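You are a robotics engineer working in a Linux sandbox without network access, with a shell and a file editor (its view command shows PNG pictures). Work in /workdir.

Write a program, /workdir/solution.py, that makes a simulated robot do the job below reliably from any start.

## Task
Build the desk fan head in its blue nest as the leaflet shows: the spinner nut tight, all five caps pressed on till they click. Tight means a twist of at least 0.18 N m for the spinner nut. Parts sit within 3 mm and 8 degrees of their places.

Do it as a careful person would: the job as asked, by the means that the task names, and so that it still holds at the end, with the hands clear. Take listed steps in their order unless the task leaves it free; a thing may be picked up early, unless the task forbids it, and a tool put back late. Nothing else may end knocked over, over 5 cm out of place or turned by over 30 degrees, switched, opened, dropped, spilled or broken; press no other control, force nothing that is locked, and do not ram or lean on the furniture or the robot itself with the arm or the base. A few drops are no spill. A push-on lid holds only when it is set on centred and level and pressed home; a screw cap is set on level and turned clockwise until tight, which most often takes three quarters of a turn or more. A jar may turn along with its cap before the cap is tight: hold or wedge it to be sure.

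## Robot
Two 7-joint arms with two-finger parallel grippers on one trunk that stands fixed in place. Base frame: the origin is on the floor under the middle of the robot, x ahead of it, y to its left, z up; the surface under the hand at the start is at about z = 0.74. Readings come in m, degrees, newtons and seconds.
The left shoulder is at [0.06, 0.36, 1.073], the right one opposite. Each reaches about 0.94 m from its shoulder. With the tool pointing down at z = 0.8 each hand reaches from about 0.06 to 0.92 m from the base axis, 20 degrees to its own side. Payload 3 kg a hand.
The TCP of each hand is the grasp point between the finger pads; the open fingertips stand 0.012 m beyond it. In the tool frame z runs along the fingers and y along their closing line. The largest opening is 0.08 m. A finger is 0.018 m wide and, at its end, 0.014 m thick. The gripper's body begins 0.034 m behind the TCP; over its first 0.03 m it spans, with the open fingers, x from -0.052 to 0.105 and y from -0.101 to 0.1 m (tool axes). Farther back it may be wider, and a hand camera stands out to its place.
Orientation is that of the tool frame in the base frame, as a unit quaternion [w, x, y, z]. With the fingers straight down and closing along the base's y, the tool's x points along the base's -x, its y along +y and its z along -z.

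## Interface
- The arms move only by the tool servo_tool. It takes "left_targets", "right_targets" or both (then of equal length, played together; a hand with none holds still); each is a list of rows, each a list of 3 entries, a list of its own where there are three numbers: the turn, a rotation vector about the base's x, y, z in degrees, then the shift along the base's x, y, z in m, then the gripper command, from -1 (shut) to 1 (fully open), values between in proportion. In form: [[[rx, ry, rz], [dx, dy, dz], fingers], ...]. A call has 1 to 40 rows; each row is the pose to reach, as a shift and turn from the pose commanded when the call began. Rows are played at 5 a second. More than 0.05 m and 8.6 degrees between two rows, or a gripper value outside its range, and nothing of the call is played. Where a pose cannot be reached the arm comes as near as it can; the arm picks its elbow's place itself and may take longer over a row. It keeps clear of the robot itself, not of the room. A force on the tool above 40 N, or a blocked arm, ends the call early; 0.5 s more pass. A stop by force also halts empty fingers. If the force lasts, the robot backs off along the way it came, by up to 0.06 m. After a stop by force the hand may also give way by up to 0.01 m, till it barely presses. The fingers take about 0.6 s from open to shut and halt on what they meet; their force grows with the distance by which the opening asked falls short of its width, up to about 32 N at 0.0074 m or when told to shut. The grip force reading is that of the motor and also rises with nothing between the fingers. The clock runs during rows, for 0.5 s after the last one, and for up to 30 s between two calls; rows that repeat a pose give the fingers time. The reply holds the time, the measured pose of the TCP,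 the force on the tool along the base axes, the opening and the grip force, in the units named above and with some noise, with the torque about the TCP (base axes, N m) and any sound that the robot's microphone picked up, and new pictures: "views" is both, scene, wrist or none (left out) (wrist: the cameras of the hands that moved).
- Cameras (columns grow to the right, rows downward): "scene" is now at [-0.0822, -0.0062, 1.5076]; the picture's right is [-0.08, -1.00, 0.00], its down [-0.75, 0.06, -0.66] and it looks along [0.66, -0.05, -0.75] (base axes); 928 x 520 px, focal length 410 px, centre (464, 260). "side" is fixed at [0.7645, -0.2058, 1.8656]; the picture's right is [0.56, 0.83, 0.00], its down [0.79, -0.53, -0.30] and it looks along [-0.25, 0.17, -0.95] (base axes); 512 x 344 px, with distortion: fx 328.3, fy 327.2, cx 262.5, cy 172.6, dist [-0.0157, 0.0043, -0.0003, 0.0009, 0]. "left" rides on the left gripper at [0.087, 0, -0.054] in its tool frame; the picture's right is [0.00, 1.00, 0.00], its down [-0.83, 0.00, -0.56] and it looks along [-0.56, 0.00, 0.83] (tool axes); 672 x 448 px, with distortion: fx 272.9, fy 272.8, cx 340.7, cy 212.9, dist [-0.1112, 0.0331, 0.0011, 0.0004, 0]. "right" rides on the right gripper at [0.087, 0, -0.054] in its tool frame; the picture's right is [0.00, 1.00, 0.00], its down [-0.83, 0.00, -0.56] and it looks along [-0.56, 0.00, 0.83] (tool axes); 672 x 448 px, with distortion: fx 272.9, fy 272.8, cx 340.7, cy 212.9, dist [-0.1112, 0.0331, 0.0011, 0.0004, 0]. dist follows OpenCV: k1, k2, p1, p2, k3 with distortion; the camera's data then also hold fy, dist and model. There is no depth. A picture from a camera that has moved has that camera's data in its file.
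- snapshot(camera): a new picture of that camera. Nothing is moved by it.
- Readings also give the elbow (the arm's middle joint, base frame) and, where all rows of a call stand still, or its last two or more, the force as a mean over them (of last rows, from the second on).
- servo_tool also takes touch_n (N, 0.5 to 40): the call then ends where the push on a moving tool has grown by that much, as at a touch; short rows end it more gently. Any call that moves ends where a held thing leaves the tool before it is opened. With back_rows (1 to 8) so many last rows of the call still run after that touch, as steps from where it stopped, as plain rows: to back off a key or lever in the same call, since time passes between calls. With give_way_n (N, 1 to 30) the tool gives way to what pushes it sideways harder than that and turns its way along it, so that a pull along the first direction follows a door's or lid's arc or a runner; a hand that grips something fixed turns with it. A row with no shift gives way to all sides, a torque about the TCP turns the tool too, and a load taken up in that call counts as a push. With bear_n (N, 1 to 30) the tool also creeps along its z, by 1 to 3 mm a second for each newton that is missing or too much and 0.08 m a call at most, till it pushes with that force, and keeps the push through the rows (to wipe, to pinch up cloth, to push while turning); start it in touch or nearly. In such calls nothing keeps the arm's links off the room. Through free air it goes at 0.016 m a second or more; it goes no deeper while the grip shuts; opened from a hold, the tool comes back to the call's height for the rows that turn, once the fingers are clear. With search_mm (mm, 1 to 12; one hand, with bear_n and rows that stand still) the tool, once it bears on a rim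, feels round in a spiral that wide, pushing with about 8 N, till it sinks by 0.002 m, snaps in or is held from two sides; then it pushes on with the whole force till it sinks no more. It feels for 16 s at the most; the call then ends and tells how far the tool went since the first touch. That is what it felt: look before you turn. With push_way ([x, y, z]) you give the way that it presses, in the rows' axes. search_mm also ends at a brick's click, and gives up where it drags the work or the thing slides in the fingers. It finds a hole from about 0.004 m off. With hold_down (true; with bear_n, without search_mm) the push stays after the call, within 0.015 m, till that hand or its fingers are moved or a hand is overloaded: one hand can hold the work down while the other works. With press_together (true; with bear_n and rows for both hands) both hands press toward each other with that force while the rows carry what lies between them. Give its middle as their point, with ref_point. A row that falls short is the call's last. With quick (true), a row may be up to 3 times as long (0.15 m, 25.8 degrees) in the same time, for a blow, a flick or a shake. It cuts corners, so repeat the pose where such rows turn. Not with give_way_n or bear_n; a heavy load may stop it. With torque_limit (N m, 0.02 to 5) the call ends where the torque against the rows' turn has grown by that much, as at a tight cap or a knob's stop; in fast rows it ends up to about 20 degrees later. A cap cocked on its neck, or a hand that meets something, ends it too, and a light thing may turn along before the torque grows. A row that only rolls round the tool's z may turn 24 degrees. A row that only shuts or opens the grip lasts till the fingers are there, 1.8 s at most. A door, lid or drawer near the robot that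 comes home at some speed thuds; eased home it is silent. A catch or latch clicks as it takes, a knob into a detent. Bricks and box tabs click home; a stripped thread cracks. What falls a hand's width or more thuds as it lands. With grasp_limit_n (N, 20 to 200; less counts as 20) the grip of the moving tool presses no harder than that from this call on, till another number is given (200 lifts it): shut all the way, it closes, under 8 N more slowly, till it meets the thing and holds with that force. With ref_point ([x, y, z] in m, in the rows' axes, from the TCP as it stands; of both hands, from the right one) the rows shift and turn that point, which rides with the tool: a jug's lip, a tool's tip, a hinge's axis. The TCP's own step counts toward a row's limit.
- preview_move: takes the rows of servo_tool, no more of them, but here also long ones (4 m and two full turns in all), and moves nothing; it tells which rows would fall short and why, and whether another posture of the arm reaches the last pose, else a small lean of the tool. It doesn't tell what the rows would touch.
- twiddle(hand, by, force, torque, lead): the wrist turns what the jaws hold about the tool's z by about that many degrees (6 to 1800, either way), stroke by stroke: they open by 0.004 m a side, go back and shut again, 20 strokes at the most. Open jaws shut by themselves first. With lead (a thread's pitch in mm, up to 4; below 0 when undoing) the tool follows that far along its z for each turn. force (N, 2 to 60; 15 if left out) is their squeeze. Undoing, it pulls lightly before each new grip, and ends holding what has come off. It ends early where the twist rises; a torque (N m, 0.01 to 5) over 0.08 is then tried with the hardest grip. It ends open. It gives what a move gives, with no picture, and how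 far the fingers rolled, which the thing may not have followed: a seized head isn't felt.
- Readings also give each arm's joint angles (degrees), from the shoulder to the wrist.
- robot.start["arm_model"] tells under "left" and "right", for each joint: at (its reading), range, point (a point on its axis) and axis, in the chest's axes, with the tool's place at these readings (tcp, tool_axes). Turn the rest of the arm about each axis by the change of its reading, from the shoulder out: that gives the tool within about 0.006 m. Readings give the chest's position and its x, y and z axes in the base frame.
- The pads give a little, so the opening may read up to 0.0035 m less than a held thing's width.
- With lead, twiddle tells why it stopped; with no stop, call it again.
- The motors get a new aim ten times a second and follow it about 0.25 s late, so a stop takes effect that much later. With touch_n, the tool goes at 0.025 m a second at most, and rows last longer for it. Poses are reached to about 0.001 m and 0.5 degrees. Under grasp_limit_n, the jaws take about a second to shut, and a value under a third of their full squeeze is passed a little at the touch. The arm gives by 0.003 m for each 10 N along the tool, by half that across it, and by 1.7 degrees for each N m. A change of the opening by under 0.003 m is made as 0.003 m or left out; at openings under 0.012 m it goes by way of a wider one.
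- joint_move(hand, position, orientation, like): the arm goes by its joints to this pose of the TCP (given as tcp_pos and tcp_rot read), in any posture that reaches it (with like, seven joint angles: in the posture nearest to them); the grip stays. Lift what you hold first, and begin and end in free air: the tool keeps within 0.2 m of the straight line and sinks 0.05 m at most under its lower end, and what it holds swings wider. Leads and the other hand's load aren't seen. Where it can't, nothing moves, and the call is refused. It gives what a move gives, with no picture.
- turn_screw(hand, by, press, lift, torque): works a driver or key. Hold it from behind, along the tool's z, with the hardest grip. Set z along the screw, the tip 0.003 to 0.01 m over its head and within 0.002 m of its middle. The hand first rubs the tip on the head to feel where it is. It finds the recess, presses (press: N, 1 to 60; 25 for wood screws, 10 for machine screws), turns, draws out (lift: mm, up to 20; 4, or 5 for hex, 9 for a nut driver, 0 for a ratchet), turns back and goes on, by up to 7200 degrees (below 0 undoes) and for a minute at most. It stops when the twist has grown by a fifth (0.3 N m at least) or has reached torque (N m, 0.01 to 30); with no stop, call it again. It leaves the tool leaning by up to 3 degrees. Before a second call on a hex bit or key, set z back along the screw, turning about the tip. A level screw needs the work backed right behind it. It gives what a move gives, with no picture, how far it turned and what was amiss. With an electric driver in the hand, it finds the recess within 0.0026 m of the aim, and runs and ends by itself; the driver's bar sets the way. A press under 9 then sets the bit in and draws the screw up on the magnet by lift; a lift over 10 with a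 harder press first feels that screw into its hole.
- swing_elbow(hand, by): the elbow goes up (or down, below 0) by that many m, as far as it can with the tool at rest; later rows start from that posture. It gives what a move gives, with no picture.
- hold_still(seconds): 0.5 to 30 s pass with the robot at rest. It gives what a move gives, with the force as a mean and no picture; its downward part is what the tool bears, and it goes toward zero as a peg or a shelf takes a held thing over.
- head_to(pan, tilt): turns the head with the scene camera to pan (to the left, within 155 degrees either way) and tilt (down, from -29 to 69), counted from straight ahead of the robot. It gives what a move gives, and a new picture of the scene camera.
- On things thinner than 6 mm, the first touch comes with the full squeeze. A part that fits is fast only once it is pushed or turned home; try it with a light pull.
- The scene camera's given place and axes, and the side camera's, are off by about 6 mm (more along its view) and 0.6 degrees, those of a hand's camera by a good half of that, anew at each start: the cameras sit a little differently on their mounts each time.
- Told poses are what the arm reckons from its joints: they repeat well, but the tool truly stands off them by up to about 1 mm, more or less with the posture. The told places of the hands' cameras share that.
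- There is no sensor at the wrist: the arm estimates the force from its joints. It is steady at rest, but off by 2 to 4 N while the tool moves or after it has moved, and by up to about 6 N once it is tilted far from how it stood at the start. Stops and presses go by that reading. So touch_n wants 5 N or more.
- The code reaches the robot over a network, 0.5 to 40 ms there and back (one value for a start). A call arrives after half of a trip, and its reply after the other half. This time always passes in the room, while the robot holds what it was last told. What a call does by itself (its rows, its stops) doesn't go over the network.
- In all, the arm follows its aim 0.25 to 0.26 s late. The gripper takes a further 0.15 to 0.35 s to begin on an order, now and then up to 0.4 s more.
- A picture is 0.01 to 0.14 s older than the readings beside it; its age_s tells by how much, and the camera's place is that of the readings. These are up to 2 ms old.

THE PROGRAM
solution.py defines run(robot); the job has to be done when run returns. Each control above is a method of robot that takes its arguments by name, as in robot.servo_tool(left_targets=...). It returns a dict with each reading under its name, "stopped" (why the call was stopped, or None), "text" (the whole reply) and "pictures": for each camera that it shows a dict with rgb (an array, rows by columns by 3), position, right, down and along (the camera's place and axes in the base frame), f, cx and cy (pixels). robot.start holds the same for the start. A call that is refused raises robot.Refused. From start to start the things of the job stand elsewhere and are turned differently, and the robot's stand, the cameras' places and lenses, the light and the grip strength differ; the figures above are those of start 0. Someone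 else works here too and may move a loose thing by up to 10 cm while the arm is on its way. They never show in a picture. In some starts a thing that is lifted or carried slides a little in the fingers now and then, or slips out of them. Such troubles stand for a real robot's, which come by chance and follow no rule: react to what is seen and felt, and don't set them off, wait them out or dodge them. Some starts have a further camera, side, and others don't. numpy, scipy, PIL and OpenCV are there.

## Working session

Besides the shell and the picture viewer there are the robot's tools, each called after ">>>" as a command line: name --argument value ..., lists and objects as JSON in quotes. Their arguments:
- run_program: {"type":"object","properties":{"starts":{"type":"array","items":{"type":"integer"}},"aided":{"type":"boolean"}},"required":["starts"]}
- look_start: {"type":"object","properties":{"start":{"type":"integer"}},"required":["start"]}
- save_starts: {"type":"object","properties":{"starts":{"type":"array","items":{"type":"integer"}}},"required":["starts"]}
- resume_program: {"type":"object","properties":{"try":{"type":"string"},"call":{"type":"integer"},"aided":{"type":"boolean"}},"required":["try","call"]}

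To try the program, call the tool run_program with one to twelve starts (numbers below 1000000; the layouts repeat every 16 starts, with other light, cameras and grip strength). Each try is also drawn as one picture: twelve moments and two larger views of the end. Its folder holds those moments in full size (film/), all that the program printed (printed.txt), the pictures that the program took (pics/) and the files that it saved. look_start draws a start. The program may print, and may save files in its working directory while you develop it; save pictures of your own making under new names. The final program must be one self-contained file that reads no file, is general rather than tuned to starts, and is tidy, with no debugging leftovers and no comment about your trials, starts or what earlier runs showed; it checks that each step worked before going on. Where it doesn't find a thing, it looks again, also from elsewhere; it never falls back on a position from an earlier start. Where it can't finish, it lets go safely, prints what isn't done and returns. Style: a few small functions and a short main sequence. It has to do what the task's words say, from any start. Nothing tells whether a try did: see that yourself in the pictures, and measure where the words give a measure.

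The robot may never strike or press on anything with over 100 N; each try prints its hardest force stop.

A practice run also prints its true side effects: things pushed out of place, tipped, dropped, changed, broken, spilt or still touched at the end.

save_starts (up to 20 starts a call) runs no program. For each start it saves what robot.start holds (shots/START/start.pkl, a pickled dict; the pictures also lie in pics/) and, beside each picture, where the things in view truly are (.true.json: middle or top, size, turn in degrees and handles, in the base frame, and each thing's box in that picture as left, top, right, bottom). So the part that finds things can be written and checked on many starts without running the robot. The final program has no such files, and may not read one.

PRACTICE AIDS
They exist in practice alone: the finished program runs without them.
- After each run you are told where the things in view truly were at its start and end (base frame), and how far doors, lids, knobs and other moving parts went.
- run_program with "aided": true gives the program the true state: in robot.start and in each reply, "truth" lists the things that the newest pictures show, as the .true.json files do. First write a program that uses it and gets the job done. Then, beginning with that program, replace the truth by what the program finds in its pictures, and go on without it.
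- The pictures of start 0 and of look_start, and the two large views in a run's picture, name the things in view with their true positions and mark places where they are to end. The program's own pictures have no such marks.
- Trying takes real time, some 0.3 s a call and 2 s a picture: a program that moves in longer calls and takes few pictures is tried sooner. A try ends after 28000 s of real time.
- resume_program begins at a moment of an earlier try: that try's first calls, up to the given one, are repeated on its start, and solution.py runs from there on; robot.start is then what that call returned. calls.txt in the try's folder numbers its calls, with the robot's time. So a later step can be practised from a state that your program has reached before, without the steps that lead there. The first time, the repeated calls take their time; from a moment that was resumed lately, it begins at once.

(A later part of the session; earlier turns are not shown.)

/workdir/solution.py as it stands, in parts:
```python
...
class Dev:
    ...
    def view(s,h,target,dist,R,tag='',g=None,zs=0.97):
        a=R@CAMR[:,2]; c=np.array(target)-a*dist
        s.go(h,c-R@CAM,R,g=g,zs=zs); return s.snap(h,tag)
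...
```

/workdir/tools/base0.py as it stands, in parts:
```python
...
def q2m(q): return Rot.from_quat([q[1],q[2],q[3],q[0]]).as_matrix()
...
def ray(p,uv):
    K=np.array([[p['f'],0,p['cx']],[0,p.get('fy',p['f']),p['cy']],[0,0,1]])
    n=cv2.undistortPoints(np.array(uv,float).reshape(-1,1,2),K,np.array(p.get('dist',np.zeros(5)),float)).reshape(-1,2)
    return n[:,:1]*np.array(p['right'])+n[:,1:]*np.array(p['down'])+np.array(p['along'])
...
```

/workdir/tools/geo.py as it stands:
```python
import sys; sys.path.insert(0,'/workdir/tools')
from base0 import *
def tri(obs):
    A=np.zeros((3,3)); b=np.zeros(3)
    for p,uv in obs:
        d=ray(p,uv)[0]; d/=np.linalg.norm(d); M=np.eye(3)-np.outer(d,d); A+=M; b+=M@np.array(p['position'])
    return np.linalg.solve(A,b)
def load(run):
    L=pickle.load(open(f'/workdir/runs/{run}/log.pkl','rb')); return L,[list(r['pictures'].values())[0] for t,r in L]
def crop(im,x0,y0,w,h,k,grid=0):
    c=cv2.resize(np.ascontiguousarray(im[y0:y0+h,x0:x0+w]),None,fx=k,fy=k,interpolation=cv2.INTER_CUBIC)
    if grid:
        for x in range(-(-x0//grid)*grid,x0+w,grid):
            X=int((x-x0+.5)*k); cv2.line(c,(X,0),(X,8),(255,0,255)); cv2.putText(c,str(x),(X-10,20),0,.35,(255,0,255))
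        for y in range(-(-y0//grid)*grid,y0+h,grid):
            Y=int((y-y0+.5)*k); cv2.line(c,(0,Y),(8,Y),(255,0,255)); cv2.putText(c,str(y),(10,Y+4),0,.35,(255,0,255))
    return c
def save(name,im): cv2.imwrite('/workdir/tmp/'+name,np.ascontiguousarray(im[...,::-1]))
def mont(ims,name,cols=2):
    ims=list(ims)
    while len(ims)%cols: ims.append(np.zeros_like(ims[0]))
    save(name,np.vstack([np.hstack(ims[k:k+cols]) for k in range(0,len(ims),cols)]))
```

View /workdir/tmp/a.png

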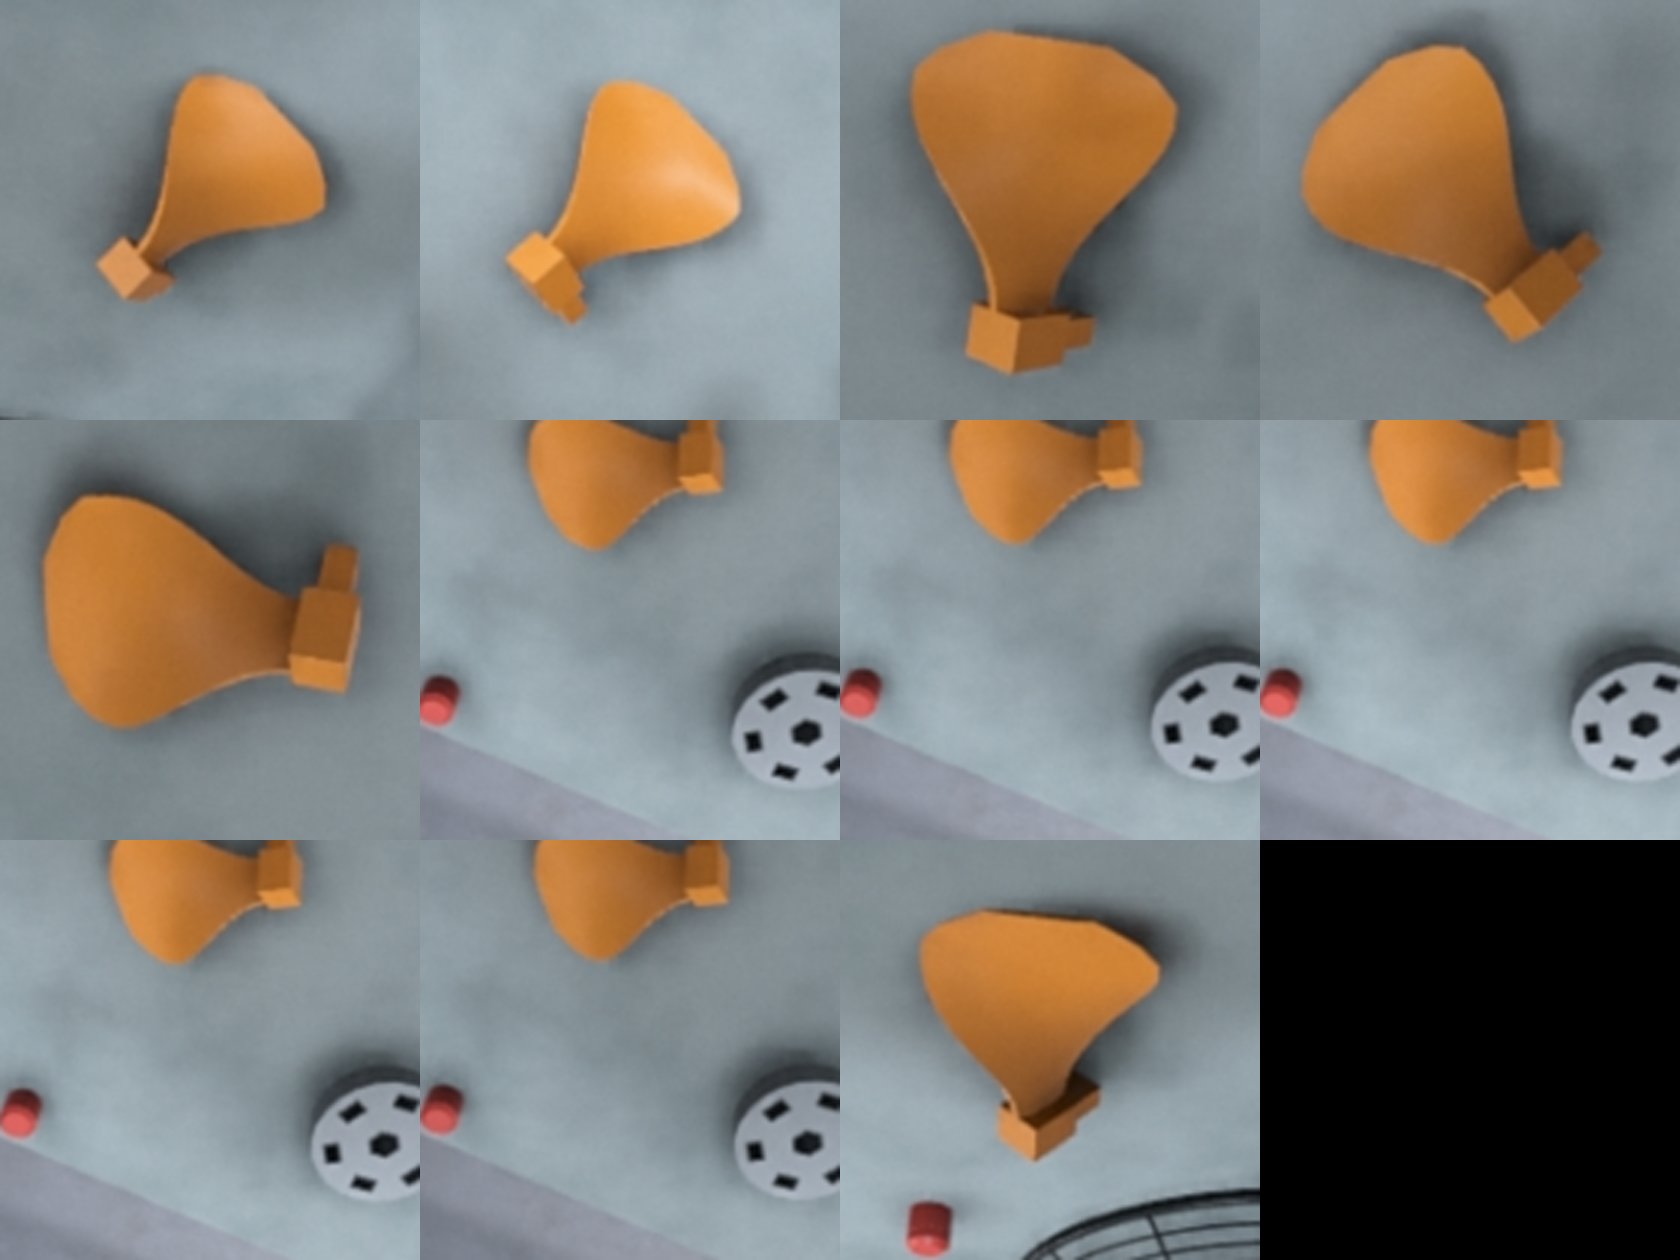

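```bash
cd /workdir; cat > tools/ba.py <<'E'
import sys; sys.path.insert(0,'/workdir/tools')
from geo import *
import scipy.sparse as sp, scipy.sparse.linalg as spl, itertools
def proj(Pc,intr):
    f,fy,cx,cy,k1,k2,p1,p2=intr
    x=Pc[...,0]/Pc[...,2]; y=Pc[...,1]/Pc[...,2]; r2=x*x+y*y; g=1+k1*r2+k2*r2*r2
    return np.stack([f*(x*g+2*p1*x*y+p2*(r2+2*x*x))+cx, fy*(y*g+p1*(r2+2*y*y)+2*p2*x*y)+cy],-1)
def campose(p):
    R=np.array([p['right'],p['down'],p['along']]).T; U,_,V=np.linalg.svd(R); return np.array(p['position']),U@V
def intr0(p): return np.array([p['f'],p['fy'],p['cx'],p['cy'],*p['dist'][:4]])
def tracks(P,thr=0.03):
    sift=cv2.SIFT_create(nfeatures=2500,contrastThreshold=0.012,enable_precise_upscale=True)
    F=[]
    for p in P:
        m=np.full(p['rgb'].shape[:2],255,np.uint8); m[410:]=0
        cv2.fillPoly(m,[np.array([(40,430),(165,275),(250,275),(250,360),(180,430)]),np.array([(630,430),(505,275),(420,275),(420,360),(490,430)])],0)
        k,d=sift.detectAndCompute(cv2.cvtColor(p['rgb'],cv2.COLOR_RGB2GRAY),m)
        keep=[i for i in range(len(k)) if k[i].size<7]
        uv=np.array([k[i].pt for i in keep]); d=d[keep]; d=np.sqrt(d/d.sum(1,keepdims=True))
        r=ray(p,uv); r/=np.linalg.norm(r,axis=1,keepdims=True); F.append((uv,d,r))
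    pairs=[]
    for i,j in itertools.combinations(range(len(P)),2):
        b=np.array(P[j]['position'])-P[i]['position']
        if np.linalg.norm(b)<0.02: continue
        S=F[i][1]@F[j][1].T; o=np.argsort(-S,1)[:,:2]; a=np.arange(len(S)); d1=np.sqrt(np.maximum(2-2*S[a,o[:,0]],0)); d2=np.sqrt(2-2*S[a,o[:,1]])
        ok=(d1<0.75*d2)&(S.argmax(0)[o[:,0]]==a)
        for a_,b_ in zip(a[ok],o[ok,0]):
            r1,r2=F[i][2][a_],F[j][2][b_]
            if r1@r2>0.995: continue
            t=np.linalg.lstsq(np.c_[r1,-r2],b,rcond=None)[0]; X=P[i]['position']+r1*t[0]; Y=P[j]['position']+r2*t[1]
            if t.min()>0.05 and t.max()<0.6 and np.linalg.norm(X-Y)<0.007+0.01*t.max() and X[2]>0.72: pairs.append((i,j,F[i][0][a_],F[j][0][b_],(X+Y)/2))
    return pairs
def solve(P,pairs,free_intr=False,sig_t=0.0004,sig_r=0.001,verbose=True):
    n=len(P); I=np.array([a[0] for a in pairs]); J=np.array([a[1] for a in pairs]); U=np.array([a[2] for a in pairs]); V=np.array([a[3] for a in pairs])
    C=np.array([campose(p)[0] for p in P]); R=np.array([campose(p)[1] for p in P]); i0=intr0(P[0])
    def state(x):
        Rm=Rot.from_rotvec(x[3:6]).as_matrix(); d=x[12:].reshape(n,6)
        intr=i0.copy(); intr[0]+=x[6]; intr[1]+=x[6]; intr[2]+=x[7]; intr[3]+=x[8]; intr[4]+=x[9]; intr[5]+=x[10]; intr[1]+=x[11]
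        return C+R@x[:3]+d[:,:3], Rot.from_rotvec(d[:,3:]).as_matrix()@R@Rm, intr
    def und(uv,intr):
        K=np.array([[intr[0],0,intr[2]],[0,intr[1],intr[3]],[0,0,1]])
        q=cv2.undistortPointsIter(uv.reshape(-1,1,2),K,np.r_[intr[4:],0],None,None,(3,30,1e-9)).reshape(-1,2); return np.c_[q,np.ones(len(q))]
    def res(x):
        c,r,intr=state(x); a=np.einsum('nij,nj->ni',r[I],und(U,intr)); b=np.einsum('nij,nj->ni',r[J],und(V,intr)); t=c[J]-c[I]
        n1=np.einsum('nji,nj->ni',r[I],np.cross(t,b))[:,:2]; n2=np.einsum('nji,nj->ni',r[J],np.cross(t,a))[:,:2]
        return 272*np.einsum('ni,ni->n',a,np.cross(t,b))/np.sqrt((n1**2).sum(1)+(n2**2).sum(1))
    sig=np.r_[[0.005]*3,[0.01]*3,np.array([3,3,3,0.02,0.02,1])*(1 if free_intr else 1e-5),np.tile([sig_t]*3+[sig_r]*3,n)]
    x=np.zeros(len(sig))
    for it,s in enumerate([5,3,2,1,0.6,0.5,0.5,0.5]):
        r=res(x); Jm=np.stack([(res(x+np.eye(len(x))[k]*1e-6)-r)/1e-6 for k in range(len(x))],1)
        w=1/(1+(r/s)**2)**2/0.5**2
        H=Jm.T@(Jm*w[:,None])+np.diag(1/sig**2); x=x-np.linalg.solve(H,Jm.T@(w*r)+x/sig**2)
    r=res(x); sd=np.sqrt(np.diag(np.linalg.inv(H)))
    if verbose:
        print('n',len(r),'med',np.median(abs(r)).round(3),'mount t(cam) mm',(x[:3]*1e3).round(2),'+-',(sd[:3]*1e3).round(2),'tool',(CAMR@x[:3]*1e3).round(2),'rot deg',np.degrees(x[3:6]).round(3),'+-',np.degrees(sd[3:6]).round(3),'intr',x[6:12].round(3),sd[6:12].round(3))
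        d=x[12:].reshape(n,6); print(' view rms mm',(d[:,:3].std(0)*1e3).round(2),'deg',np.degrees(d[:,3:].std(0)).round(3))
    return x,state(x)
if __name__=='__main__':
    L,P=load('006_start0'); L2,P2=load('005_start0'); L3,P3=load('004_start0')
    P=P[:6]+P[10:]+P2[:10]
    pairs=tracks(P); print(len(P),len(pairs))
    solve(P,pairs,False,1e-6,1e-6); solve(P,pairs,False); solve(P,pairs,True)
    for l,p in list(zip(L,load('006_start0')[1]))[:6]:
        Rt=q2m(l[1]['right_tcp_rot']); c,R=campose(p); print((Rt.T@(c-l[1]['right_tcp_pos'])*1e3).round(2),Rot.from_matrix(Rt.T@R).as_euler('xyz',degrees=True).round(2),p['age_s'])
E
time python3 tools/ba.py
```

```text
39 2233
n 2233 med 1.017 mount t(cam) mm [ 2.51  1.1  -0.86] +- [0.05 0.1  0.15] tool [-0.43  2.51 -1.33] rot deg [-0.184  0.092 -0.101] +- [0.02  0.012 0.014] intr [ 0. -0. -0.  0.  0. -0.] [0. 0. 0. 0. 0. 0.]
 view rms mm [0. 0. 0.] deg [0. 0. 0.]
n 2233 med 1.081 mount t(cam) mm [ 2.21  0.37 -0.09] +- [0.12 0.24 0.42] tool [-0.26  2.21 -0.29] rot deg [-0.219  0.111 -0.075] +- [0.031 0.027 0.035] intr [ 0. -0.  0.  0.  0. -0.] [0. 0. 0. 0. 0. 0.]
 view rms mm [0.19 0.17 0.15] deg [0.011 0.018 0.015]
n 2233 med 1.007 mount t(cam) mm [ 0.84  0.14 -2.06] +- [0.14 0.29 0.53] tool [ 1.04  0.84 -1.78] rot deg [-0.152 -0.244 -0.014] +- [0.069 0.034 0.036] intr [ 2.358e+00 -3.965e+00 -9.540e-01 -2.000e-03  1.000e-03 -7.300e-02] [0.543 0.236 0.456 0.002 0.001 0.185]
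 view rms mm [0.23 0.19 0.16] deg [0.017 0.018 0.024]
[ 86.3   0.2 -52.9] [-3.421e+01 -2.000e-02  9.002e+01] 0.03
[ 86.68   0.19 -52.94] [-34.2    0.    89.94] 0.04
[ 86.64   0.57 -52.55] [-3.424e+01 -2.000e-02  9.009e+01] 0.023
[ 8.649e+01 -1.000e-02 -5.256e+01] [-3.425e+01  3.000e-02  8.999e+01] 0.028
[ 86.11   0.31 -52.72] [-34.11  -0.    89.92] 0.017
[ 86.51   0.11 -52.65] [-3.417e+01  1.000e-02  9.007e+01] 0.02
real	0m18.264s
user	0m28.096s
sys	0m0.527s
```

```bash
cd /workdir; python3 - <<'E'
import sys; sys.path.insert(0,'/workdir/tools')
from ba import *
L,P=load('006_start0'); L2,P2=load('005_start0')
P=P[:6]+P[10:]+P2[:10]
pairs=tracks(P)
pickle.dump(pairs,open('tmp/pairs.pkl','wb'))
X=np.array([a[4] for a in pairs])
import collections
print(collections.Counter((round(x[0]*10)/10,round(x[1]*10)/10,round(x[2]*20)/20) for x in X).most_common(12))
lf=[a for a in pairs if a[4][0]>0.85]
print(len(lf),collections.Counter([a[0] for a in lf]+[a[1] for a in lf]))
solve(P,lf,False); solve(P,lf,True)
tb=[a for a in pairs if a[4][2]<0.76 and a[4][0]<0.6]
solve(P,tb,False); solve(P,tb,True)
E
```

```text
[((0.5, -0.3, 0.75), 224), ((0.6, -0.3, 0.75), 141), ((0.7, -0.1, 0.8), 117), ((0.7, -0.3, 0.75), 110), ((0.5, -0.4, 0.75), 96), ((0.5, -0.2, 0.75), 95), ((0.6, -0.1, 0.8), 92), ((0.9, -0.1, 0.75), 84), ((0.6, -0.1, 0.85), 84), ((0.6, -0.1, 0.75), 80), ((0.4, -0.3, 0.75), 69), ((0.6, -0.2, 0.75), 68)]
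257 Counter({34: 90, 30: 84, 20: 73, 35: 54, 29: 45, 36: 45, 31: 38, 33: 38, 38: 11, 6: 9, 0: 8, 9: 8, 19: 6, 22: 2, 21: 1, 26: 1, 37: 1})
n 257 med 0.194 mount t(cam) mm [3.8  0.58 0.59] +- [0.81 0.97 1.55] tool [-0.81  3.8   0.16] rot deg [-0.174 -0.005 -0.225] +- [0.066 0.107 0.124] intr [ 0. -0.  0.  0.  0. -0.] [0. 0. 0. 0. 0. 0.]
 view rms mm [0.03 0.03 0.05] deg [0.003 0.008 0.006]
n 257 med 0.198 mount t(cam) mm [ 3.69  0.19 -0.34] +- [1.27 1.22 2.76] tool [ 0.04  3.69 -0.39] rot deg [-0.059 -0.032 -0.184] +- [0.22  0.123 0.143] intr [ 0.066 -0.074 -0.421  0.002  0.    -0.135] [1.87  0.878 1.456 0.004 0.002 0.743]
 view rms mm [0.04 0.03 0.05] deg [0.004 0.009 0.006]
n 821 med 0.779 mount t(cam) mm [ 3.14  1.28 -0.83] +- [0.15 0.28 0.43] tool [-0.59  3.14 -1.41] rot deg [-0.111 -0.02  -0.137] +- [0.053 0.037 0.038] intr [ 0. -0. -0. -0. -0.  0.] [0. 0. 0. 0. 0. 0.]
 view rms mm [0.12 0.12 0.14] deg [0.01  0.01  0.013]
n 821 med 0.756 mount t(cam) mm [ 2.57  1.13 -1.86] +- [0.25 0.38 0.63] tool [ 0.11  2.57 -2.17] rot deg [-0.026 -0.133 -0.126] +- [0.096 0.046 0.039] intr [ 0.954 -1.505 -0.559  0.003  0.    -0.01 ] [0.799 0.445 0.667 0.003 0.002 0.297]
 view rms mm [0.13 0.12 0.13] deg [0.011 0.01  0.011]
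```

```bash
mkdir -p /workdir/src /workdir/exp; cd /workdir; cat > src/00_head.py <<'E'
"""Builds the desk fan head in its nest. Lengths are in metres, angles in degrees, poses are 4 x 4 matrices."""
import itertools

import cv2
import numpy as np
from scipy.spatial.transform import Rotation

MM = 0.001
TABLE = 0.74
TRAVEL = 0.99


class Failed(Exception):
    """A step did not work out."""

E
cat > src/10_geometry.py <<'E'

# ---------------------------------------------------------------- geometry

def pose(place=(0, 0, 0), rotation=np.eye(3)):
    result = np.eye(4)
    result[:3, :3], result[:3, 3] = rotation, place
    return result


def shift(x=0.0, y=0.0, z=0.0):
    return pose((x, y, z))


def turn(axis, degrees):
    vector = np.eye(3)["xyz".index(axis)] if isinstance(axis, str) else unit(axis)
    return pose(rotation=Rotation.from_rotvec(vector * degrees, degrees=True).as_matrix())


def unit(vectors):
    return vectors / np.maximum(np.linalg.norm(vectors, axis=-1, keepdims=True), 1e-12)


def inverse(frame):
    return pose(-frame[:3, :3].T @ frame[:3, 3], frame[:3, :3].T)


def carry(frame, points):
    return np.asarray(points) @ frame[:3, :3].T + frame[:3, 3]


def difference(start, end):
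    """The shift and the turn (a rotation vector) that lead from one pose to another."""
    return end[:3, 3] - start[:3, 3], Rotation.from_matrix(end[:3, :3] @ start[:3, :3].T).as_rotvec(degrees=True)


def apart(start, end):
    return tuple(np.linalg.norm(part) for part in difference(start, end))


def between(start, end, share):
    step, twist = difference(start, end)
    return pose(start[:3, 3] + step * share, Rotation.from_rotvec(twist * share, degrees=True).as_matrix() @ start[:3, :3])


def heading(frame):
    return np.degrees(np.arctan2(frame[1, 0], frame[0, 0]))


def tilt(frame):
    return np.degrees(np.arccos(np.clip(frame[2, 2], -1, 1)))


def wrap(degrees, period=360):
    return (degrees + period / 2) % period - period / 2


def downward(yaw=0.0, lean=0.0, roll=0.0):
    """The tool pointing down; at yaw 0 its camera is on the robot's side, and lean swings the fingers away from it."""
    return turn("z", yaw) @ turn("x", roll) @ turn("y", 180 - lean)

E
cat > src/20_arm.py <<'E'

# ---------------------------------------------------------------- arms

class Kinematics:
    """Forward and inverse kinematics of one arm, for many poses at once."""
    REST = np.array([0, 25, 0, 100, 0, 60, -45.0])
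    STIFF = np.array([0.2, 0.1, 1.0, 0.0, 0.6, 0.1, 0.0])

    def __init__(self, model, chest):
        self.zero, self.limits = np.array(model["at"]), np.array(model["range"])
        self.limits = self.limits + [6, -6]
        self.limits[3] = 38, 160
        self.points = carry(chest, model["point"])
        self.axes = unit(np.array(model["axis"])) @ chest[:3, :3].T
        self.tool = chest @ pose(model["tcp"], Rotation.from_matrix(np.array(model["tool_axes"]).T).as_matrix())
        self.shoulder = self.points[0]

    def forward(self, joints):
        """Tool poses, and each joint's place and axis."""
        joints = np.atleast_2d(joints)
        rotation, offset = np.tile(np.eye(3), (len(joints), 1, 1)), np.zeros((len(joints), 3))
        places, axes = [], []
        for point, axis, angles in zip(self.points, self.axes, np.radians(joints - self.zero).T):
            places.append(rotation @ point + offset)
            axes.append(rotation @ axis)
            cross = np.cross(np.eye(3), axis)
            spin = np.eye(3) + np.sin(angles)[:, None, None] * cross + (1 - np.cos(angles))[:, None, None] * (cross @ cross)
            rotation = rotation @ spin
            offset = places[-1] - rotation @ point
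        tools = np.tile(np.eye(4), (len(joints), 1, 1))
        tools[:, :3, :3], tools[:, :3, 3] = rotation @ self.tool[:3, :3], rotation @ self.tool[:3, 3] + offset
        return tools, np.stack(places, 1), np.stack(axes, 1)

    def errors(self, tools, targets):
        twist = Rotation.from_matrix(targets[:, :3, :3] @ tools[:, :3, :3].transpose(0, 2, 1)).as_rotvec()
        return np.c_[targets[:, :3, 3] - tools[:, :3, 3], 0.2 * twist]

    def seeds(self, targets):
        joints = np.tile(self.REST, (len(targets), 1))
        way = targets[:, :3, 3] - 0.2 * targets[:, :3, 2] - self.shoulder
        joints[:, 0] = np.degrees(np.arctan2(way[:, 1], way[:, 0])) * self.axes[0, 2]
        tools, _, axes = self.forward(joints)
        twist = Rotation.from_matrix(targets[:, :3, :3] @ tools[:, :3, :3].transpose(0, 2, 1)).as_rotvec(degrees=True)
        joints[:, 6] += (twist * axes[:, 6]).sum(1)
        return joints

    def solve(self, targets, joints=None):
        """Joint angles for these tool poses, and whether each pose is reached."""
        targets = np.array(targets).reshape(-1, 4, 4)
        joints = self.seeds(targets) if joints is None else np.array(np.broadcast_to(joints, (len(targets), 7)))
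        for step in range(40):
            tools, places, axes = self.forward(joints)
            jacobian = np.concatenate([np.cross(axes, tools[:, None, :3, 3] - places), 0.2 * axes], 2).transpose(0, 2, 1)
            inside = np.minimum(joints - self.limits[:, 0], self.limits[:, 1] - joints)
            ease = 0.15 * self.STIFF * (self.REST - joints) + np.sign(self.limits.mean(1) - joints) * np.maximum(15 - inside, 0) * 0.4
            ease = np.radians(ease) * (step < 28)
            wanted = self.errors(tools, targets) - np.einsum("nij,nj->ni", jacobian, ease)
            gain = np.linalg.solve(jacobian @ jacobian.transpose(0, 2, 1) + 2e-4 * np.eye(6), wanted[..., None])
            change = np.degrees(ease + (jacobian * gain).sum(1))
            change *= 20 / np.maximum(np.abs(change).max(1, keepdims=True), 20)
            joints = np.clip(joints + change, *self.limits.T)
        return joints, np.linalg.norm(self.errors(self.forward(joints)[0], targets), axis=1) < 0.7 * MM

    def strain(self, joints):
        """How awkward postures are: 0 in the middle of the ranges, about 1 for each joint at its end."""
        inside = np.minimum(joints - self.limits[:, 0], self.limits[:, 1] - joints)
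        return (np.clip(1 - inside / 25, 0, 1) ** 2).sum(-1) + (np.abs(joints[..., [2, 4]]).sum(-1) / 150) ** 2


class Arm:
    """One arm with its gripper and camera."""

    def __init__(self, robot, side):
        self.robot, self.side, self.fingers = robot, side, 1.0
        start = robot.start
        self.chain = Kinematics(start["arm_model"][side], pose(start["chest position"], np.array(start["chest axes"]).T))
        self.read(start)
        self.told_mount = inverse(self.tool) @ camera_pose(start["pictures"][side])
        self.mount = self.told_mount

    def read(self, reply):
        def get(name):
            return np.array(reply[f"{self.side}_{name}"])
        self.tool = pose(get("tcp_pos"), Rotation.from_quat(np.roll(get("tcp_rot"), -1)).as_matrix())
        self.joints, self.force, self.torque = get("joint angles"), get("force"), get("ft_torque")
        self.width = float(get("gripper_width"))
        self.reply = reply
        return reply

    def play(self, poses, **options):
        """Leads the tool through these poses in one call."""
        rows = [[twist.tolist(), step.tolist(), self.fingers] for step, twist in (difference(self.tool, p) for p in poses)]
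        return self.read(self.robot.servo_tool(**{f"{self.side}_targets": rows}, **options))

    def line(self, target, speed=0.2, rest=0, **options):
        """Moves the tool along a straight line; tells whether it got to the end without a stop."""
        length, angle = apart(self.tool, target)
        count = int(np.clip(np.ceil(max(length * 5 / speed, angle / 8)), 1, 40 - rest))
        poses = [between(self.tool, target, k / count) for k in range(1, count + 1)] + [target] * rest
        return not self.play(poses, **options)["stopped"]

    def settle(self, target, within=0.15 * MM):
        """Corrects the tool's pose in free air until it reads as the target."""
        for _ in range(4):
            length, angle = apart(self.tool, target)
            if length < within and angle < 0.15:
                return
            self.line(target, rest=1)

    def open(self, width, rest=3):
        self.fingers = float(np.clip(width / 0.04 - 1, -1, 1))
        self.play([self.tool] * rest)

    def swing(self, target, joints):
        """Goes by the joints, through free air."""
        quaternion = np.roll(Rotation.from_matrix(target[:3, :3]).as_quat(), 1)
        self.read(self.robot.joint_move(hand=self.side, position=target[:3, 3].tolist(), orientation=quaternion.tolist(),
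                                        like=[float(angle) for angle in joints]))

    def look(self):
        picture = self.robot.snapshot(camera=self.side)["pictures"][self.side]
        self.tool = camera_pose(picture) @ inverse(self.told_mount)
        return View(picture, self.tool @ self.mount, self.tool, self.width)

E
cat > src/30_view.py <<'E'

# ---------------------------------------------------------------- pictures

def camera_pose(picture):
    axes = np.array([picture["right"], picture["down"], picture["along"]]).T
    return pose(picture["position"], Rotation.from_matrix(axes).as_matrix())


class View:
    """A picture with its camera; for a hand's camera also the tool's pose and opening."""

    def __init__(self, picture, camera=None, tool=None, width=None):
        self.rgb = np.asarray(picture["rgb"], np.float32)
        self.camera = camera_pose(picture) if camera is None else camera
        self.tool, self.width = tool, width
        self.focal = np.array([picture["f"], picture.get("fy", picture["f"])])
        self.centre = np.array([picture["cx"], picture["cy"]])
        self.lens = np.array(picture.get("dist", np.zeros(5)), float)

    def project(self, points):
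        local = (np.asarray(points) - self.camera[:3, 3]) @ self.camera[:3, :3]
        x, y = np.moveaxis(np.clip(local[..., :2] / np.maximum(local[..., 2:], 1e-3), -4, 4), -1, 0)
        k1, k2, p1, p2, k3 = self.lens
        r2 = x * x + y * y
        gain = 1 + r2 * (k1 + r2 * (k2 + r2 * k3))
        bent = [x * gain + 2 * p1 * x * y + p2 * (r2 + 2 * x * x), y * gain + p1 * (r2 + 2 * y * y) + 2 * p2 * x * y]
        return np.stack(bent, -1) * self.focal + self.centre

    def rays(self, pixels):
        scaled = ((np.asarray(pixels, float) - self.centre) / self.focal).reshape(-1, 1, 2)
        flat = cv2.undistortPointsIter(scaled, np.eye(3), self.lens, None, None, (3, 30, 1e-9)).reshape(-1, 2)
        return unit(np.c_[flat, np.ones(len(flat))]) @ self.camera[:3, :3].T

    def on_level(self, pixels, height):
        rays, eye = self.rays(pixels), self.camera[:3, 3]
        return eye + rays * (height - eye[2]) / np.minimum(rays[:, 2:], -1e-3)

    def inside(self, pixels, margin=0):
        return ((pixels >= margin) & (pixels <= np.array(self.rgb.shape[1::-1]) - 1 - margin)).all(-1)


def sample(image, pixels):
    """The image at these (rows, columns, 2) positions, interpolated."""
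    grid = np.asarray(pixels, np.float32)
    return cv2.remap(image, grid[..., 0], grid[..., 1], cv2.INTER_LINEAR, borderMode=cv2.BORDER_REPLICATE)

E
cat > exp/devlib.py <<'E'

# ---- development only
import pickle, time, traceback, os
np.set_printoptions(suppress=True, linewidth=200)
_LOG = open('log.txt', 'w')
_STORE = []
def log(*a):
    print(*a, file=_LOG, flush=True)
def keep(tag, *things):
    _STORE.append((tag, *[pack(t) for t in things]))
def pack(t):
    if isinstance(t, View):
        d = {k: v for k, v in t.__dict__.items() if k in ('camera', 'tool', 'width', 'focal', 'centre', 'lens', 'side')}; d['rgb'] = t.rgb.astype(np.uint8); d['_view'] = 1; return d
    if isinstance(t, (list, tuple)): return [pack(x) for x in t]
    return t
def show(T):
    return f"{(T[:3,3]*1000).round(2)} ypr {Rotation.from_matrix(T[:3,:3]).as_euler('ZYX',degrees=True).round(2)}"
class Recorder:
    def __init__(self, robot):
        self._r = robot; self.start = robot.start; self.Refused = robot.Refused; self.n = 0; self.truth = robot.start.get('truth')
    def __getattr__(self, name):
        def call(**kw):
            self.n += 1
            try:
                r = getattr(self._r, name)(**kw)
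            except self.Refused as e:
                log(f'  #{self.n} {name} REFUSED {e}'); raise
            if 'truth' in r: self.truth = r['truth']
            side = kw.get('hand') or ('left' if 'left_targets' in kw else 'right')
            if side + '_tcp_pos' in r:
                o = {k: v for k, v in kw.items() if not k.endswith('targets') and k not in ('position', 'orientation', 'like', 'hand')}
                known = ('left_', 'right_', 'chest', 'head pan', 'time_s', 'pictures')
                extra = ' | '.join(l for l in r['text'].split('\n') if not l.startswith(known))
                log(f"  #{self.n} {name[:5]} {side[0]} t{r['time_s']} p{r[side+'_tcp_pos']} F{r[side+'_force']} w{r[side+'_gripper_width']} {o or ''} {extra}")
            return r
        return call
def run(robot):
    t0 = time.process_time()
    try:
        experiment(Recorder(robot))
    except Exception:
        log(traceback.format_exc()); print(traceback.format_exc()[-600:])
    log('cpu', time.process_time() - t0)
    pickle.dump(_STORE, open('store.pkl', 'wb'))
E
cat > build.sh <<'E'
#!/bin/bash
# ./build.sh exp/name.py : development build ; ./build.sh : final build
cd /workdir
if [ -n "$1" ]; then cat src/*.py exp/devlib.py "$@" > solution.py; else cat src/*.py | grep -v '# dev$' > solution.py; fi
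cat src/*.py > tools/lib.py
cat tools/offline_tail.py >> tools/lib.py
python3 -c "import ast;ast.parse(open('solution.py').read())"
E
chmod +x build.sh
cat > tools/offline_tail.py <<'E'

import pickle, glob, time
np.set_printoptions(suppress=True, linewidth=200)
def log(*a): print(*a)
def keep(*a): pass
def show(T):
    return f"{(T[:3,3]*1000).round(2)} ypr {Rotation.from_matrix(T[:3,:3]).as_euler('ZYX',degrees=True).round(2)}"
def unpack(t):
    if isinstance(t, dict) and '_view' in t:
        v = View.__new__(View); v.__dict__.update(t); v.rgb = t['rgb'].astype(np.float32); return v
    if isinstance(t, (list, tuple)): return [unpack(x) for x in t]
    return t
def store(run, tags=None):
    f = glob.glob(f'/workdir/runs/{run}*/store.pkl')[0]
    return [unpack(s) for s in pickle.load(open(f, 'rb')) if tags is None or s[0] in tags]
def save(name, im): cv2.imwrite('/workdir/tmp/' + name, np.ascontiguousarray(np.clip(im, 0, 255).astype(np.uint8)[..., ::-1]))
def mont(ims, name, cols=2):
    ims = list(ims)
    while len(ims) % cols: ims.append(np.zeros_like(ims[0]))
    save(name, np.vstack([np.hstack(ims[k:k + cols]) for k in range(0, len(ims), cols)]))
def zoom(view, centre, half, k, marks=(), grid=0, gamma=1):
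    hx, hy = (half, half) if np.isscalar(half) else half
    x0, y0 = int(centre[0] - hx), int(centre[1] - hy)
    M = np.array([[k, 0, -k * x0 + (k - 1) / 2], [0, k, -k * y0 + (k - 1) / 2]], float)
    im = np.clip(cv2.warpAffine(view.rgb, M, (int(2 * hx * k), int(2 * hy * k)), flags=cv2.INTER_CUBIC), 0, 255)
    im = (255 * (im / 255) ** gamma).astype(np.uint8)
    for uv, col in marks:
        for p in np.reshape(uv, (-1, 2)) @ M[:, :2].T + M[:, 2]:
            if np.all(np.abs(p) < 1e4): cv2.circle(im, (int(p[0] * 16), int(p[1] * 16)), 12, col, -1, cv2.LINE_AA, 4)
    if grid:
        for x in range(-(-x0 // grid) * grid, int(x0 + 2 * hx), grid):
            X = int((x - x0 + .5) * k); cv2.line(im, (X, 0), (X, 8), (255, 0, 255)); cv2.putText(im, str(x), (X - 10, 20), 0, .35, (255, 0, 255))
        for y in range(-(-y0 // grid) * grid, int(y0 + 2 * hy), grid):
            Y = int((y - y0 + .5) * k); cv2.line(im, (0, Y), (8, Y), (255, 0, 255)); cv2.putText(im, str(y), (10, Y + 4), 0, .35, (255, 0, 255))
    return im
class FakeRobot:
    def __init__(self, s): self.start = pickle.load(open(f'/workdir/shots/{s}/start.pkl', 'rb'))
E
cat > exp/calib.py <<'E'
def goto(arm, T, zs=1.0):
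    up = arm.tool.copy(); up[2,3] = max(zs, up[2,3]); hi = T.copy(); hi[2,3] = max(zs, T[2,3])
    q, ok = arm.chain.solve([hi, T])
    if not ok.all(): log('unreachable'); return False
    if up[2,3] - arm.tool[2,3] > 0.005: arm.line(up)
    arm.swing(hi, q[0])
    log('swing err', apart(arm.tool, hi), arm.joints, q[0].round(1))
    arm.line(T, rest=2)
    return True
def experiment(robot):
    arms = {s: Arm(robot, s) for s in ('left', 'right')}
    sc = View(robot.start['pictures']['scene'])
    target = np.array([0.93, 0.03, 0.84])
    for side, sg in (('left', 1), ('right', -1)):
        goto(arms[side], shift(0.4, 0.45 * sg, 1.05) @ downward())
    for side, sg in (('left', 1), ('right', -1)):
        arm = arms[side]
        keep('mount', side, arm.told_mount)
        for w in (0.08, 0.05, 0.02, 0.0, 0.08):
            arm.open(w, 6); keep('finger', side, arm.look())
        for dist, az, el, roll in [(0.28,0,45,0),(0.2,-25,45,40),(0.22,25,40,-40),(0.22,0,50,90),(0.22,0,50,-90),(0.33,-15,30,0),(0.2,10,60,0),(0.25,-20,55,130),(0.25,20,55,-130),(0.25,0,65,170),(0.3,0,65,-60),(0.3,0,65,60)]:
            C = shift(*target) @ turn('z', az - 15 * sg) @ turn('y', 90 + el) @ turn('z', 90 + roll) @ shift(z=-dist)
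            T = C @ inverse(arm.mount)
            if T[2,3] > 0.93 and goto(arm, T, 1.02): keep('leaf', side, arm.look())
        goto(arm, shift(0.4, 0.45 * sg, 1.05) @ downward())
E
./build.sh exp/calib.py; python3 - <<'E'
import sys; sys.path.insert(0,'/workdir/tools')
from lib import *
for side,sg in (('left',1),('right',-1)):
    arm=Arm(FakeRobot(0),side); print(show(arm.mount), show(arm.chain.forward(arm.joints)[0][0]))
    target = np.array([0.93, 0.03, 0.84])
    for dist, az, el, roll in [(0.28,0,45,0),(0.2,-25,45,40),(0.22,25,40,-40),(0.22,0,50,90),(0.22,0,50,-90),(0.33,-15,30,0),(0.2,10,60,0),(0.25,-20,55,130),(0.25,20,55,-130),(0.25,0,65,170),(0.3,0,65,-60),(0.3,0,65,60)]:
        C = shift(*target) @ turn('z', az - 15 * sg) @ turn('y', 90 + el) @ turn('z', 90 + roll) @ shift(z=-dist)
        T = C @ inverse(arm.mount); q,ok=arm.chain.solve(T); print(T[:3,3].round(3),T[:3,2].round(2),q.round(),ok)
t=time.time(); arm.chain.solve([T]*500); print(time.time()-t)
E
```

```text
[ 87.2  -0.8 -54.1] ypr [ 90.03  -0.04 -34.23] [ 616.03  295.31 1055.06] ypr [ 180.      0.02 -180.  ]
[0.831 0.057 1.001] [ 0.18 -0.05 -0.98] [[21. 58.  1. 42. -2. 70.  7.]] [ True]
[0.873 0.044 0.938] [ 0.45  0.1  -0.89] [[ 27.  66.  -7.  41. -13.  52. -40.]] [ True]
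[0.85  0.044 0.945] [ 0.41 -0.29 -0.86] [[17. 52.  6. 69.  6. 30. 56.]] [ True]
[0.842 0.011 0.937] [ 0.66  0.41 -0.63] [[ 41.  62. -19.  55. -39.  48. -35.]] [ True]
[0.862 0.091 0.936] [ 0.37 -0.68 -0.63] [[-2. 55. 26. 71. 39. 29. 40.]] [ True]
[0.771 0.123 0.994] [ 0.38 -0.22 -0.9 ] [[ 13.  29.   5.  98.   6.  28. -17.]] [ True]
[0.913 0.032 0.953] [-0.07  0.01 -1.  ] [[ 23.  93.   2.  38.  -6. 173.  11.]] [False]
[0.82  0.067 0.953] [ 0.88 -0.09 -0.47] [[  52.   55.  -38.   94.    9.  -18. -122.]] [ True]
[0.816 0.051 0.952] [ 0.8  -0.36 -0.47] [[  24.   48.   -7.   93.  -15.  -24. -193.]] [ True]
[0.828 0.049 0.964] [ 0.85 -0.13 -0.52] [[  48.   52.  -34.   91.    0.  -13. -144.]] [ True]
[0.873 0.083 1.035] [-0.04 -0.49 -0.87] [[ 8. 69. 21. 38.  9. 90. 54.]] [False]
[0.856 0.013 1.036] [ 0.22  0.45 -0.87] [[ 32.  78. -23.  38.  -8. 111. -45.]] [False]
[ 86.8   0.2 -52.5] ypr [ 90.04  -0.01 -34.26] [ 497.88 -230.98 1038.57] ypr [179.94   0.01 179.97]
[0.831 0.003 1.003] [ 0.18  0.05 -0.98] [[26. 71. -1. 38. -1. 80. 11.]] [False]
[0.873 0.012 0.939] [ 0.34  0.31 -0.89] [[21. 72.  7. 38.  4. 52. 62.]] [False]
[0.854 0.001 0.947] [ 0.51 -0.05 -0.86] [[ 30.  61.  -7.  51. -15.  44. -34.]] [ True]
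[ 0.862 -0.032  0.938] [ 0.37  0.68 -0.63] [[ 4. 59. 25. 65. 35. 28. 46.]] [ True]
[0.84  0.05  0.938] [ 0.66 -0.41 -0.63] [[ 43.  76. -27.  38. -25.  60. -42.]] [False]
[0.745 0.03  0.995] [ 0.43  0.   -0.9 ] [[ 34.  37.  -4.  83. -17.  39.  43.]] [ True]
[0.914 0.023 0.954] [-0.07 -0.03 -1.  ] [[  40.   93.  -13.   38.  -85.  172. -105.]] [False]
[0.815 0.008 0.954] [ 0.81  0.36 -0.47] [[  33.   52.  -12.   87.   -9.  -20. -192.]] [ True]
[ 0.819 -0.008  0.954] [ 0.88  0.09 -0.47] [[  59.   61.  -47.   88.   -1.  -11. -103.]] [ True]
[ 0.831 -0.004  0.965] [ 0.8   0.31 -0.51] [[  31.   51.   -9.   84.   -1.  -14. -175.]] [ True]
[0.854 0.047 1.037] [ 0.22 -0.45 -0.87] [[ 29.  92. -30.  38.  -4. 153. -47.]] [False]
[ 0.873 -0.023  1.037] [-0.04  0.5  -0.87] [[13. 72. 21. 38.  9. 92. 58.]] [False]
0.11123490333557129
```

>>> run_program --starts '[0,16,32]'

```text
start 0: the program ran to its end; ended at 106 s after 80 calls; force stops 0; side effects: none; picture: runs/007_start0/film.png
truly, at the start (base frame, m): spacer ring middle [0.434, -0.072, 0.744], turned -28.0 degrees; impeller hub middle [0.46, -0.312, 0.746], turned 11.0 degrees; fan blade middle [0.483, 0.357, 0.752], turned -51.0 degrees; fan blade middle [0.471, 0.265, 0.769], turned 0.0 degrees; fan blade middle [0.471, 0.215, 0.769], turned 0.0 degrees; fan blade middle [0.471, 0.165, 0.769], turned 0.0 degrees; fan blade middle [0.471, 0.115, 0.769], turned 0.0 degrees; fan blade middle [0.512, -0.211, 0.748], turned 132.0 degrees; clamp disc middle [0.484, -0.549, 0.744], turned -75.0 degrees; rim ring middle [0.705, 0.139, 0.755], turned -102.0 degrees; wire front guard middle [0.685, -0.282, 0.759], turned 89.0 degrees; spinner nut middle [0.468, -0.382, 0.748], turned -65.0 degrees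; stud cap middle [0.548, 0.099, 0.747], turned -74.0 degrees; stud cap middle [0.404, -0.192, 0.747], turned 44.0 degrees; stud cap middle [0.484, -0.1, 0.747], turned 122.0 degrees; stud cap middle [0.56, -0.311, 0.747], turned 62.0 degrees
truly, at the end (base frame, m): spacer ring middle [0.434, -0.072, 0.744], turned -28.0 degrees; impeller hub middle [0.46, -0.312, 0.746], turned 11.0 degrees; fan blade middle [0.483, 0.357, 0.752], turned -51.0 degrees; fan blade middle [0.471, 0.265, 0.769], turned 0.0 degrees; fan blade middle [0.471, 0.215, 0.769], turned 0.0 degrees; fan blade middle [0.471, 0.165, 0.769], turned 0.0 degrees; fan blade middle [0.471, 0.115, 0.769], turned 0.0 degrees; fan blade middle [0.512, -0.211, 0.748], turned 132.0 degrees; clamp disc middle [0.484, -0.549, 0.744], turned -75.0 degrees; rim ring middle [0.705, 0.139, 0.755], turned -102.0 degrees; wire front guard middle [0.685, -0.282, 0.759], turned 89.0 degrees; spinner nut middle [0.468, -0.382, 0.748], turned -65.0 degrees; stud cap middle [0.548, 0.099, 0.747], turned -74.0 degrees; stud cap middle [0.404, -0.192, 0.747], turned 44.0 degrees; stud cap middle [0.484, -0.1, 0.747], turned 122.0 degrees; stud cap middle [0.56, -0.311, 0.747], turned 62.0 degrees

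start 16: the program ran to its end; ended at 111 s after 84 calls; force stops 0; side effects: none; picture: runs/007_start16/film.png
truly, at the start (base frame, m): spacer ring middle [0.434, -0.072, 0.744], turned -28.0 degrees; impeller hub middle [0.46, -0.312, 0.746], turned 11.0 degrees; fan blade middle [0.483, 0.357, 0.752], turned -51.0 degrees; fan blade middle [0.471, 0.265, 0.769], turned 0.0 degrees; fan blade middle [0.471, 0.215, 0.769], turned 0.0 degrees; fan blade middle [0.471, 0.165, 0.769], turned 0.0 degrees; fan blade middle [0.471, 0.115, 0.769], turned 0.0 degrees; fan blade middle [0.512, -0.211, 0.748], turned 132.0 degrees; clamp disc middle [0.484, -0.549, 0.744], turned -75.0 degrees; rim ring middle [0.705, 0.139, 0.755], turned -102.0 degrees; wire front guard middle [0.685, -0.282, 0.759], turned 89.0 degrees; spinner nut middle [0.468, -0.382, 0.748], turned -65.0 degrees; stud cap middle [0.548, 0.099, 0.747], turned -74.0 degrees; stud cap middle [0.404, -0.192, 0.747], turned 44.0 degrees; stud cap middle [0.484, -0.1, 0.747], turned 122.0 degrees; stud cap middle [0.56, -0.311, 0.747], turned 62.0 degrees
truly, at the end (base frame, m): spacer ring middle [0.434, -0.072, 0.744], turned -28.0 degrees; impeller hub middle [0.46, -0.312, 0.746], turned 11.0 degrees; fan blade middle [0.483, 0.357, 0.752], turned -51.0 degrees; fan blade middle [0.471, 0.265, 0.769], turned 0.0 degrees; fan blade middle [0.471, 0.215, 0.769], turned 0.0 degrees; fan blade middle [0.471, 0.165, 0.769], turned 0.0 degrees; fan blade middle [0.471, 0.115, 0.769], turned 0.0 degrees; fan blade middle [0.512, -0.211, 0.748], turned 132.0 degrees; clamp disc middle [0.484, -0.549, 0.744], turned -75.0 degrees; rim ring middle [0.705, 0.139, 0.755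], turned -102.0 degrees; wire front guard middle [0.685, -0.282, 0.759], turned 89.0 degrees; spinner nut middle [0.468, -0.382, 0.748], turned -65.0 degrees; stud cap middle [0.548, 0.099, 0.747], turned -74.0 degrees; stud cap middle [0.404, -0.192, 0.747], turned 44.0 degrees; stud cap middle [0.484, -0.1, 0.747], turned 122.0 degrees; stud cap middle [0.56, -0.311, 0.747], turned 62.0 degrees

start 32: the program ran to its end; ended at 108 s after 80 calls; force stops 0; side effects: none; picture: runs/007_start32/film.png
truly, at the start (base frame, m): spacer ring middle [0.434, -0.072, 0.744], turned -28.0 degrees; impeller hub middle [0.46, -0.312, 0.746], turned 11.0 degrees; fan blade middle [0.483, 0.357, 0.752], turned -51.0 degrees; fan blade middle [0.471, 0.265, 0.769], turned 0.0 degrees; fan blade middle [0.471, 0.215, 0.769], turned 0.0 degrees; fan blade middle [0.471, 0.165, 0.769], turned 0.0 degrees; fan blade middle [0.471, 0.115, 0.769], turned 0.0 degrees; fan blade middle [0.512, -0.211, 0.748], turned 132.0 degrees; clamp disc middle [0.484, -0.549, 0.744], turned -75.0 degrees; rim ring middle [0.705, 0.139, 0.755], turned -102.0 degrees; wire front guard middle [0.685, -0.282, 0.759], turned 89.0 degrees; spinner nut middle [0.468, -0.382, 0.748], turned -65.0 degrees; stud cap middle [0.548, 0.099, 0.747], turned -74.0 degrees; stud cap middle [0.404, -0.192, 0.747], turned 44.0 degrees; stud cap middle [0.56, -0.311, 0.747], turned 62.0 degrees; centre cap middle [0.584, -0.45, 0.745], turned -148.0 degrees
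truly, at the end (base frame, m): spacer ring middle [0.434, -0.072, 0.744], turned -28.0 degrees; impeller hub middle [0.46, -0.312, 0.746], turned 11.0 degrees; fan blade middle [0.483, 0.357, 0.752], turned -51.0 degrees; fan blade middle [0.471, 0.265, 0.769], turned 0.0 degrees; fan blade middle [0.471, 0.215, 0.769], turned 0.0 degrees; fan blade middle [0.471, 0.165, 0.769], turned 0.0 degrees; fan blade middle [0.471, 0.115, 0.769], turned 0.0 degrees; fan blade middle [0.512, -0.211, 0.748], turned 132.0 degrees; clamp disc middle [0.484, -0.549, 0.744], turned -75.0 degrees; rim ring middle [0.705, 0.139, 0.755], turned -102.0 degrees; wire front guard middle [0.685, -0.282, 0.759], turned 89.0 degrees; spinner nut middle [0.468, -0.382, 0.748], turned -65.0 degrees; stud cap middle [0.548, 0.099, 0.747], turned -74.0 degrees; stud cap middle [0.404, -0.192, 0.747], turned 44.0 degrees; stud cap middle [0.484, -0.1, 0.747], turned 122.0 degrees; stud cap middle [0.56, -0.311, 0.747], turned 62.0 degrees
```

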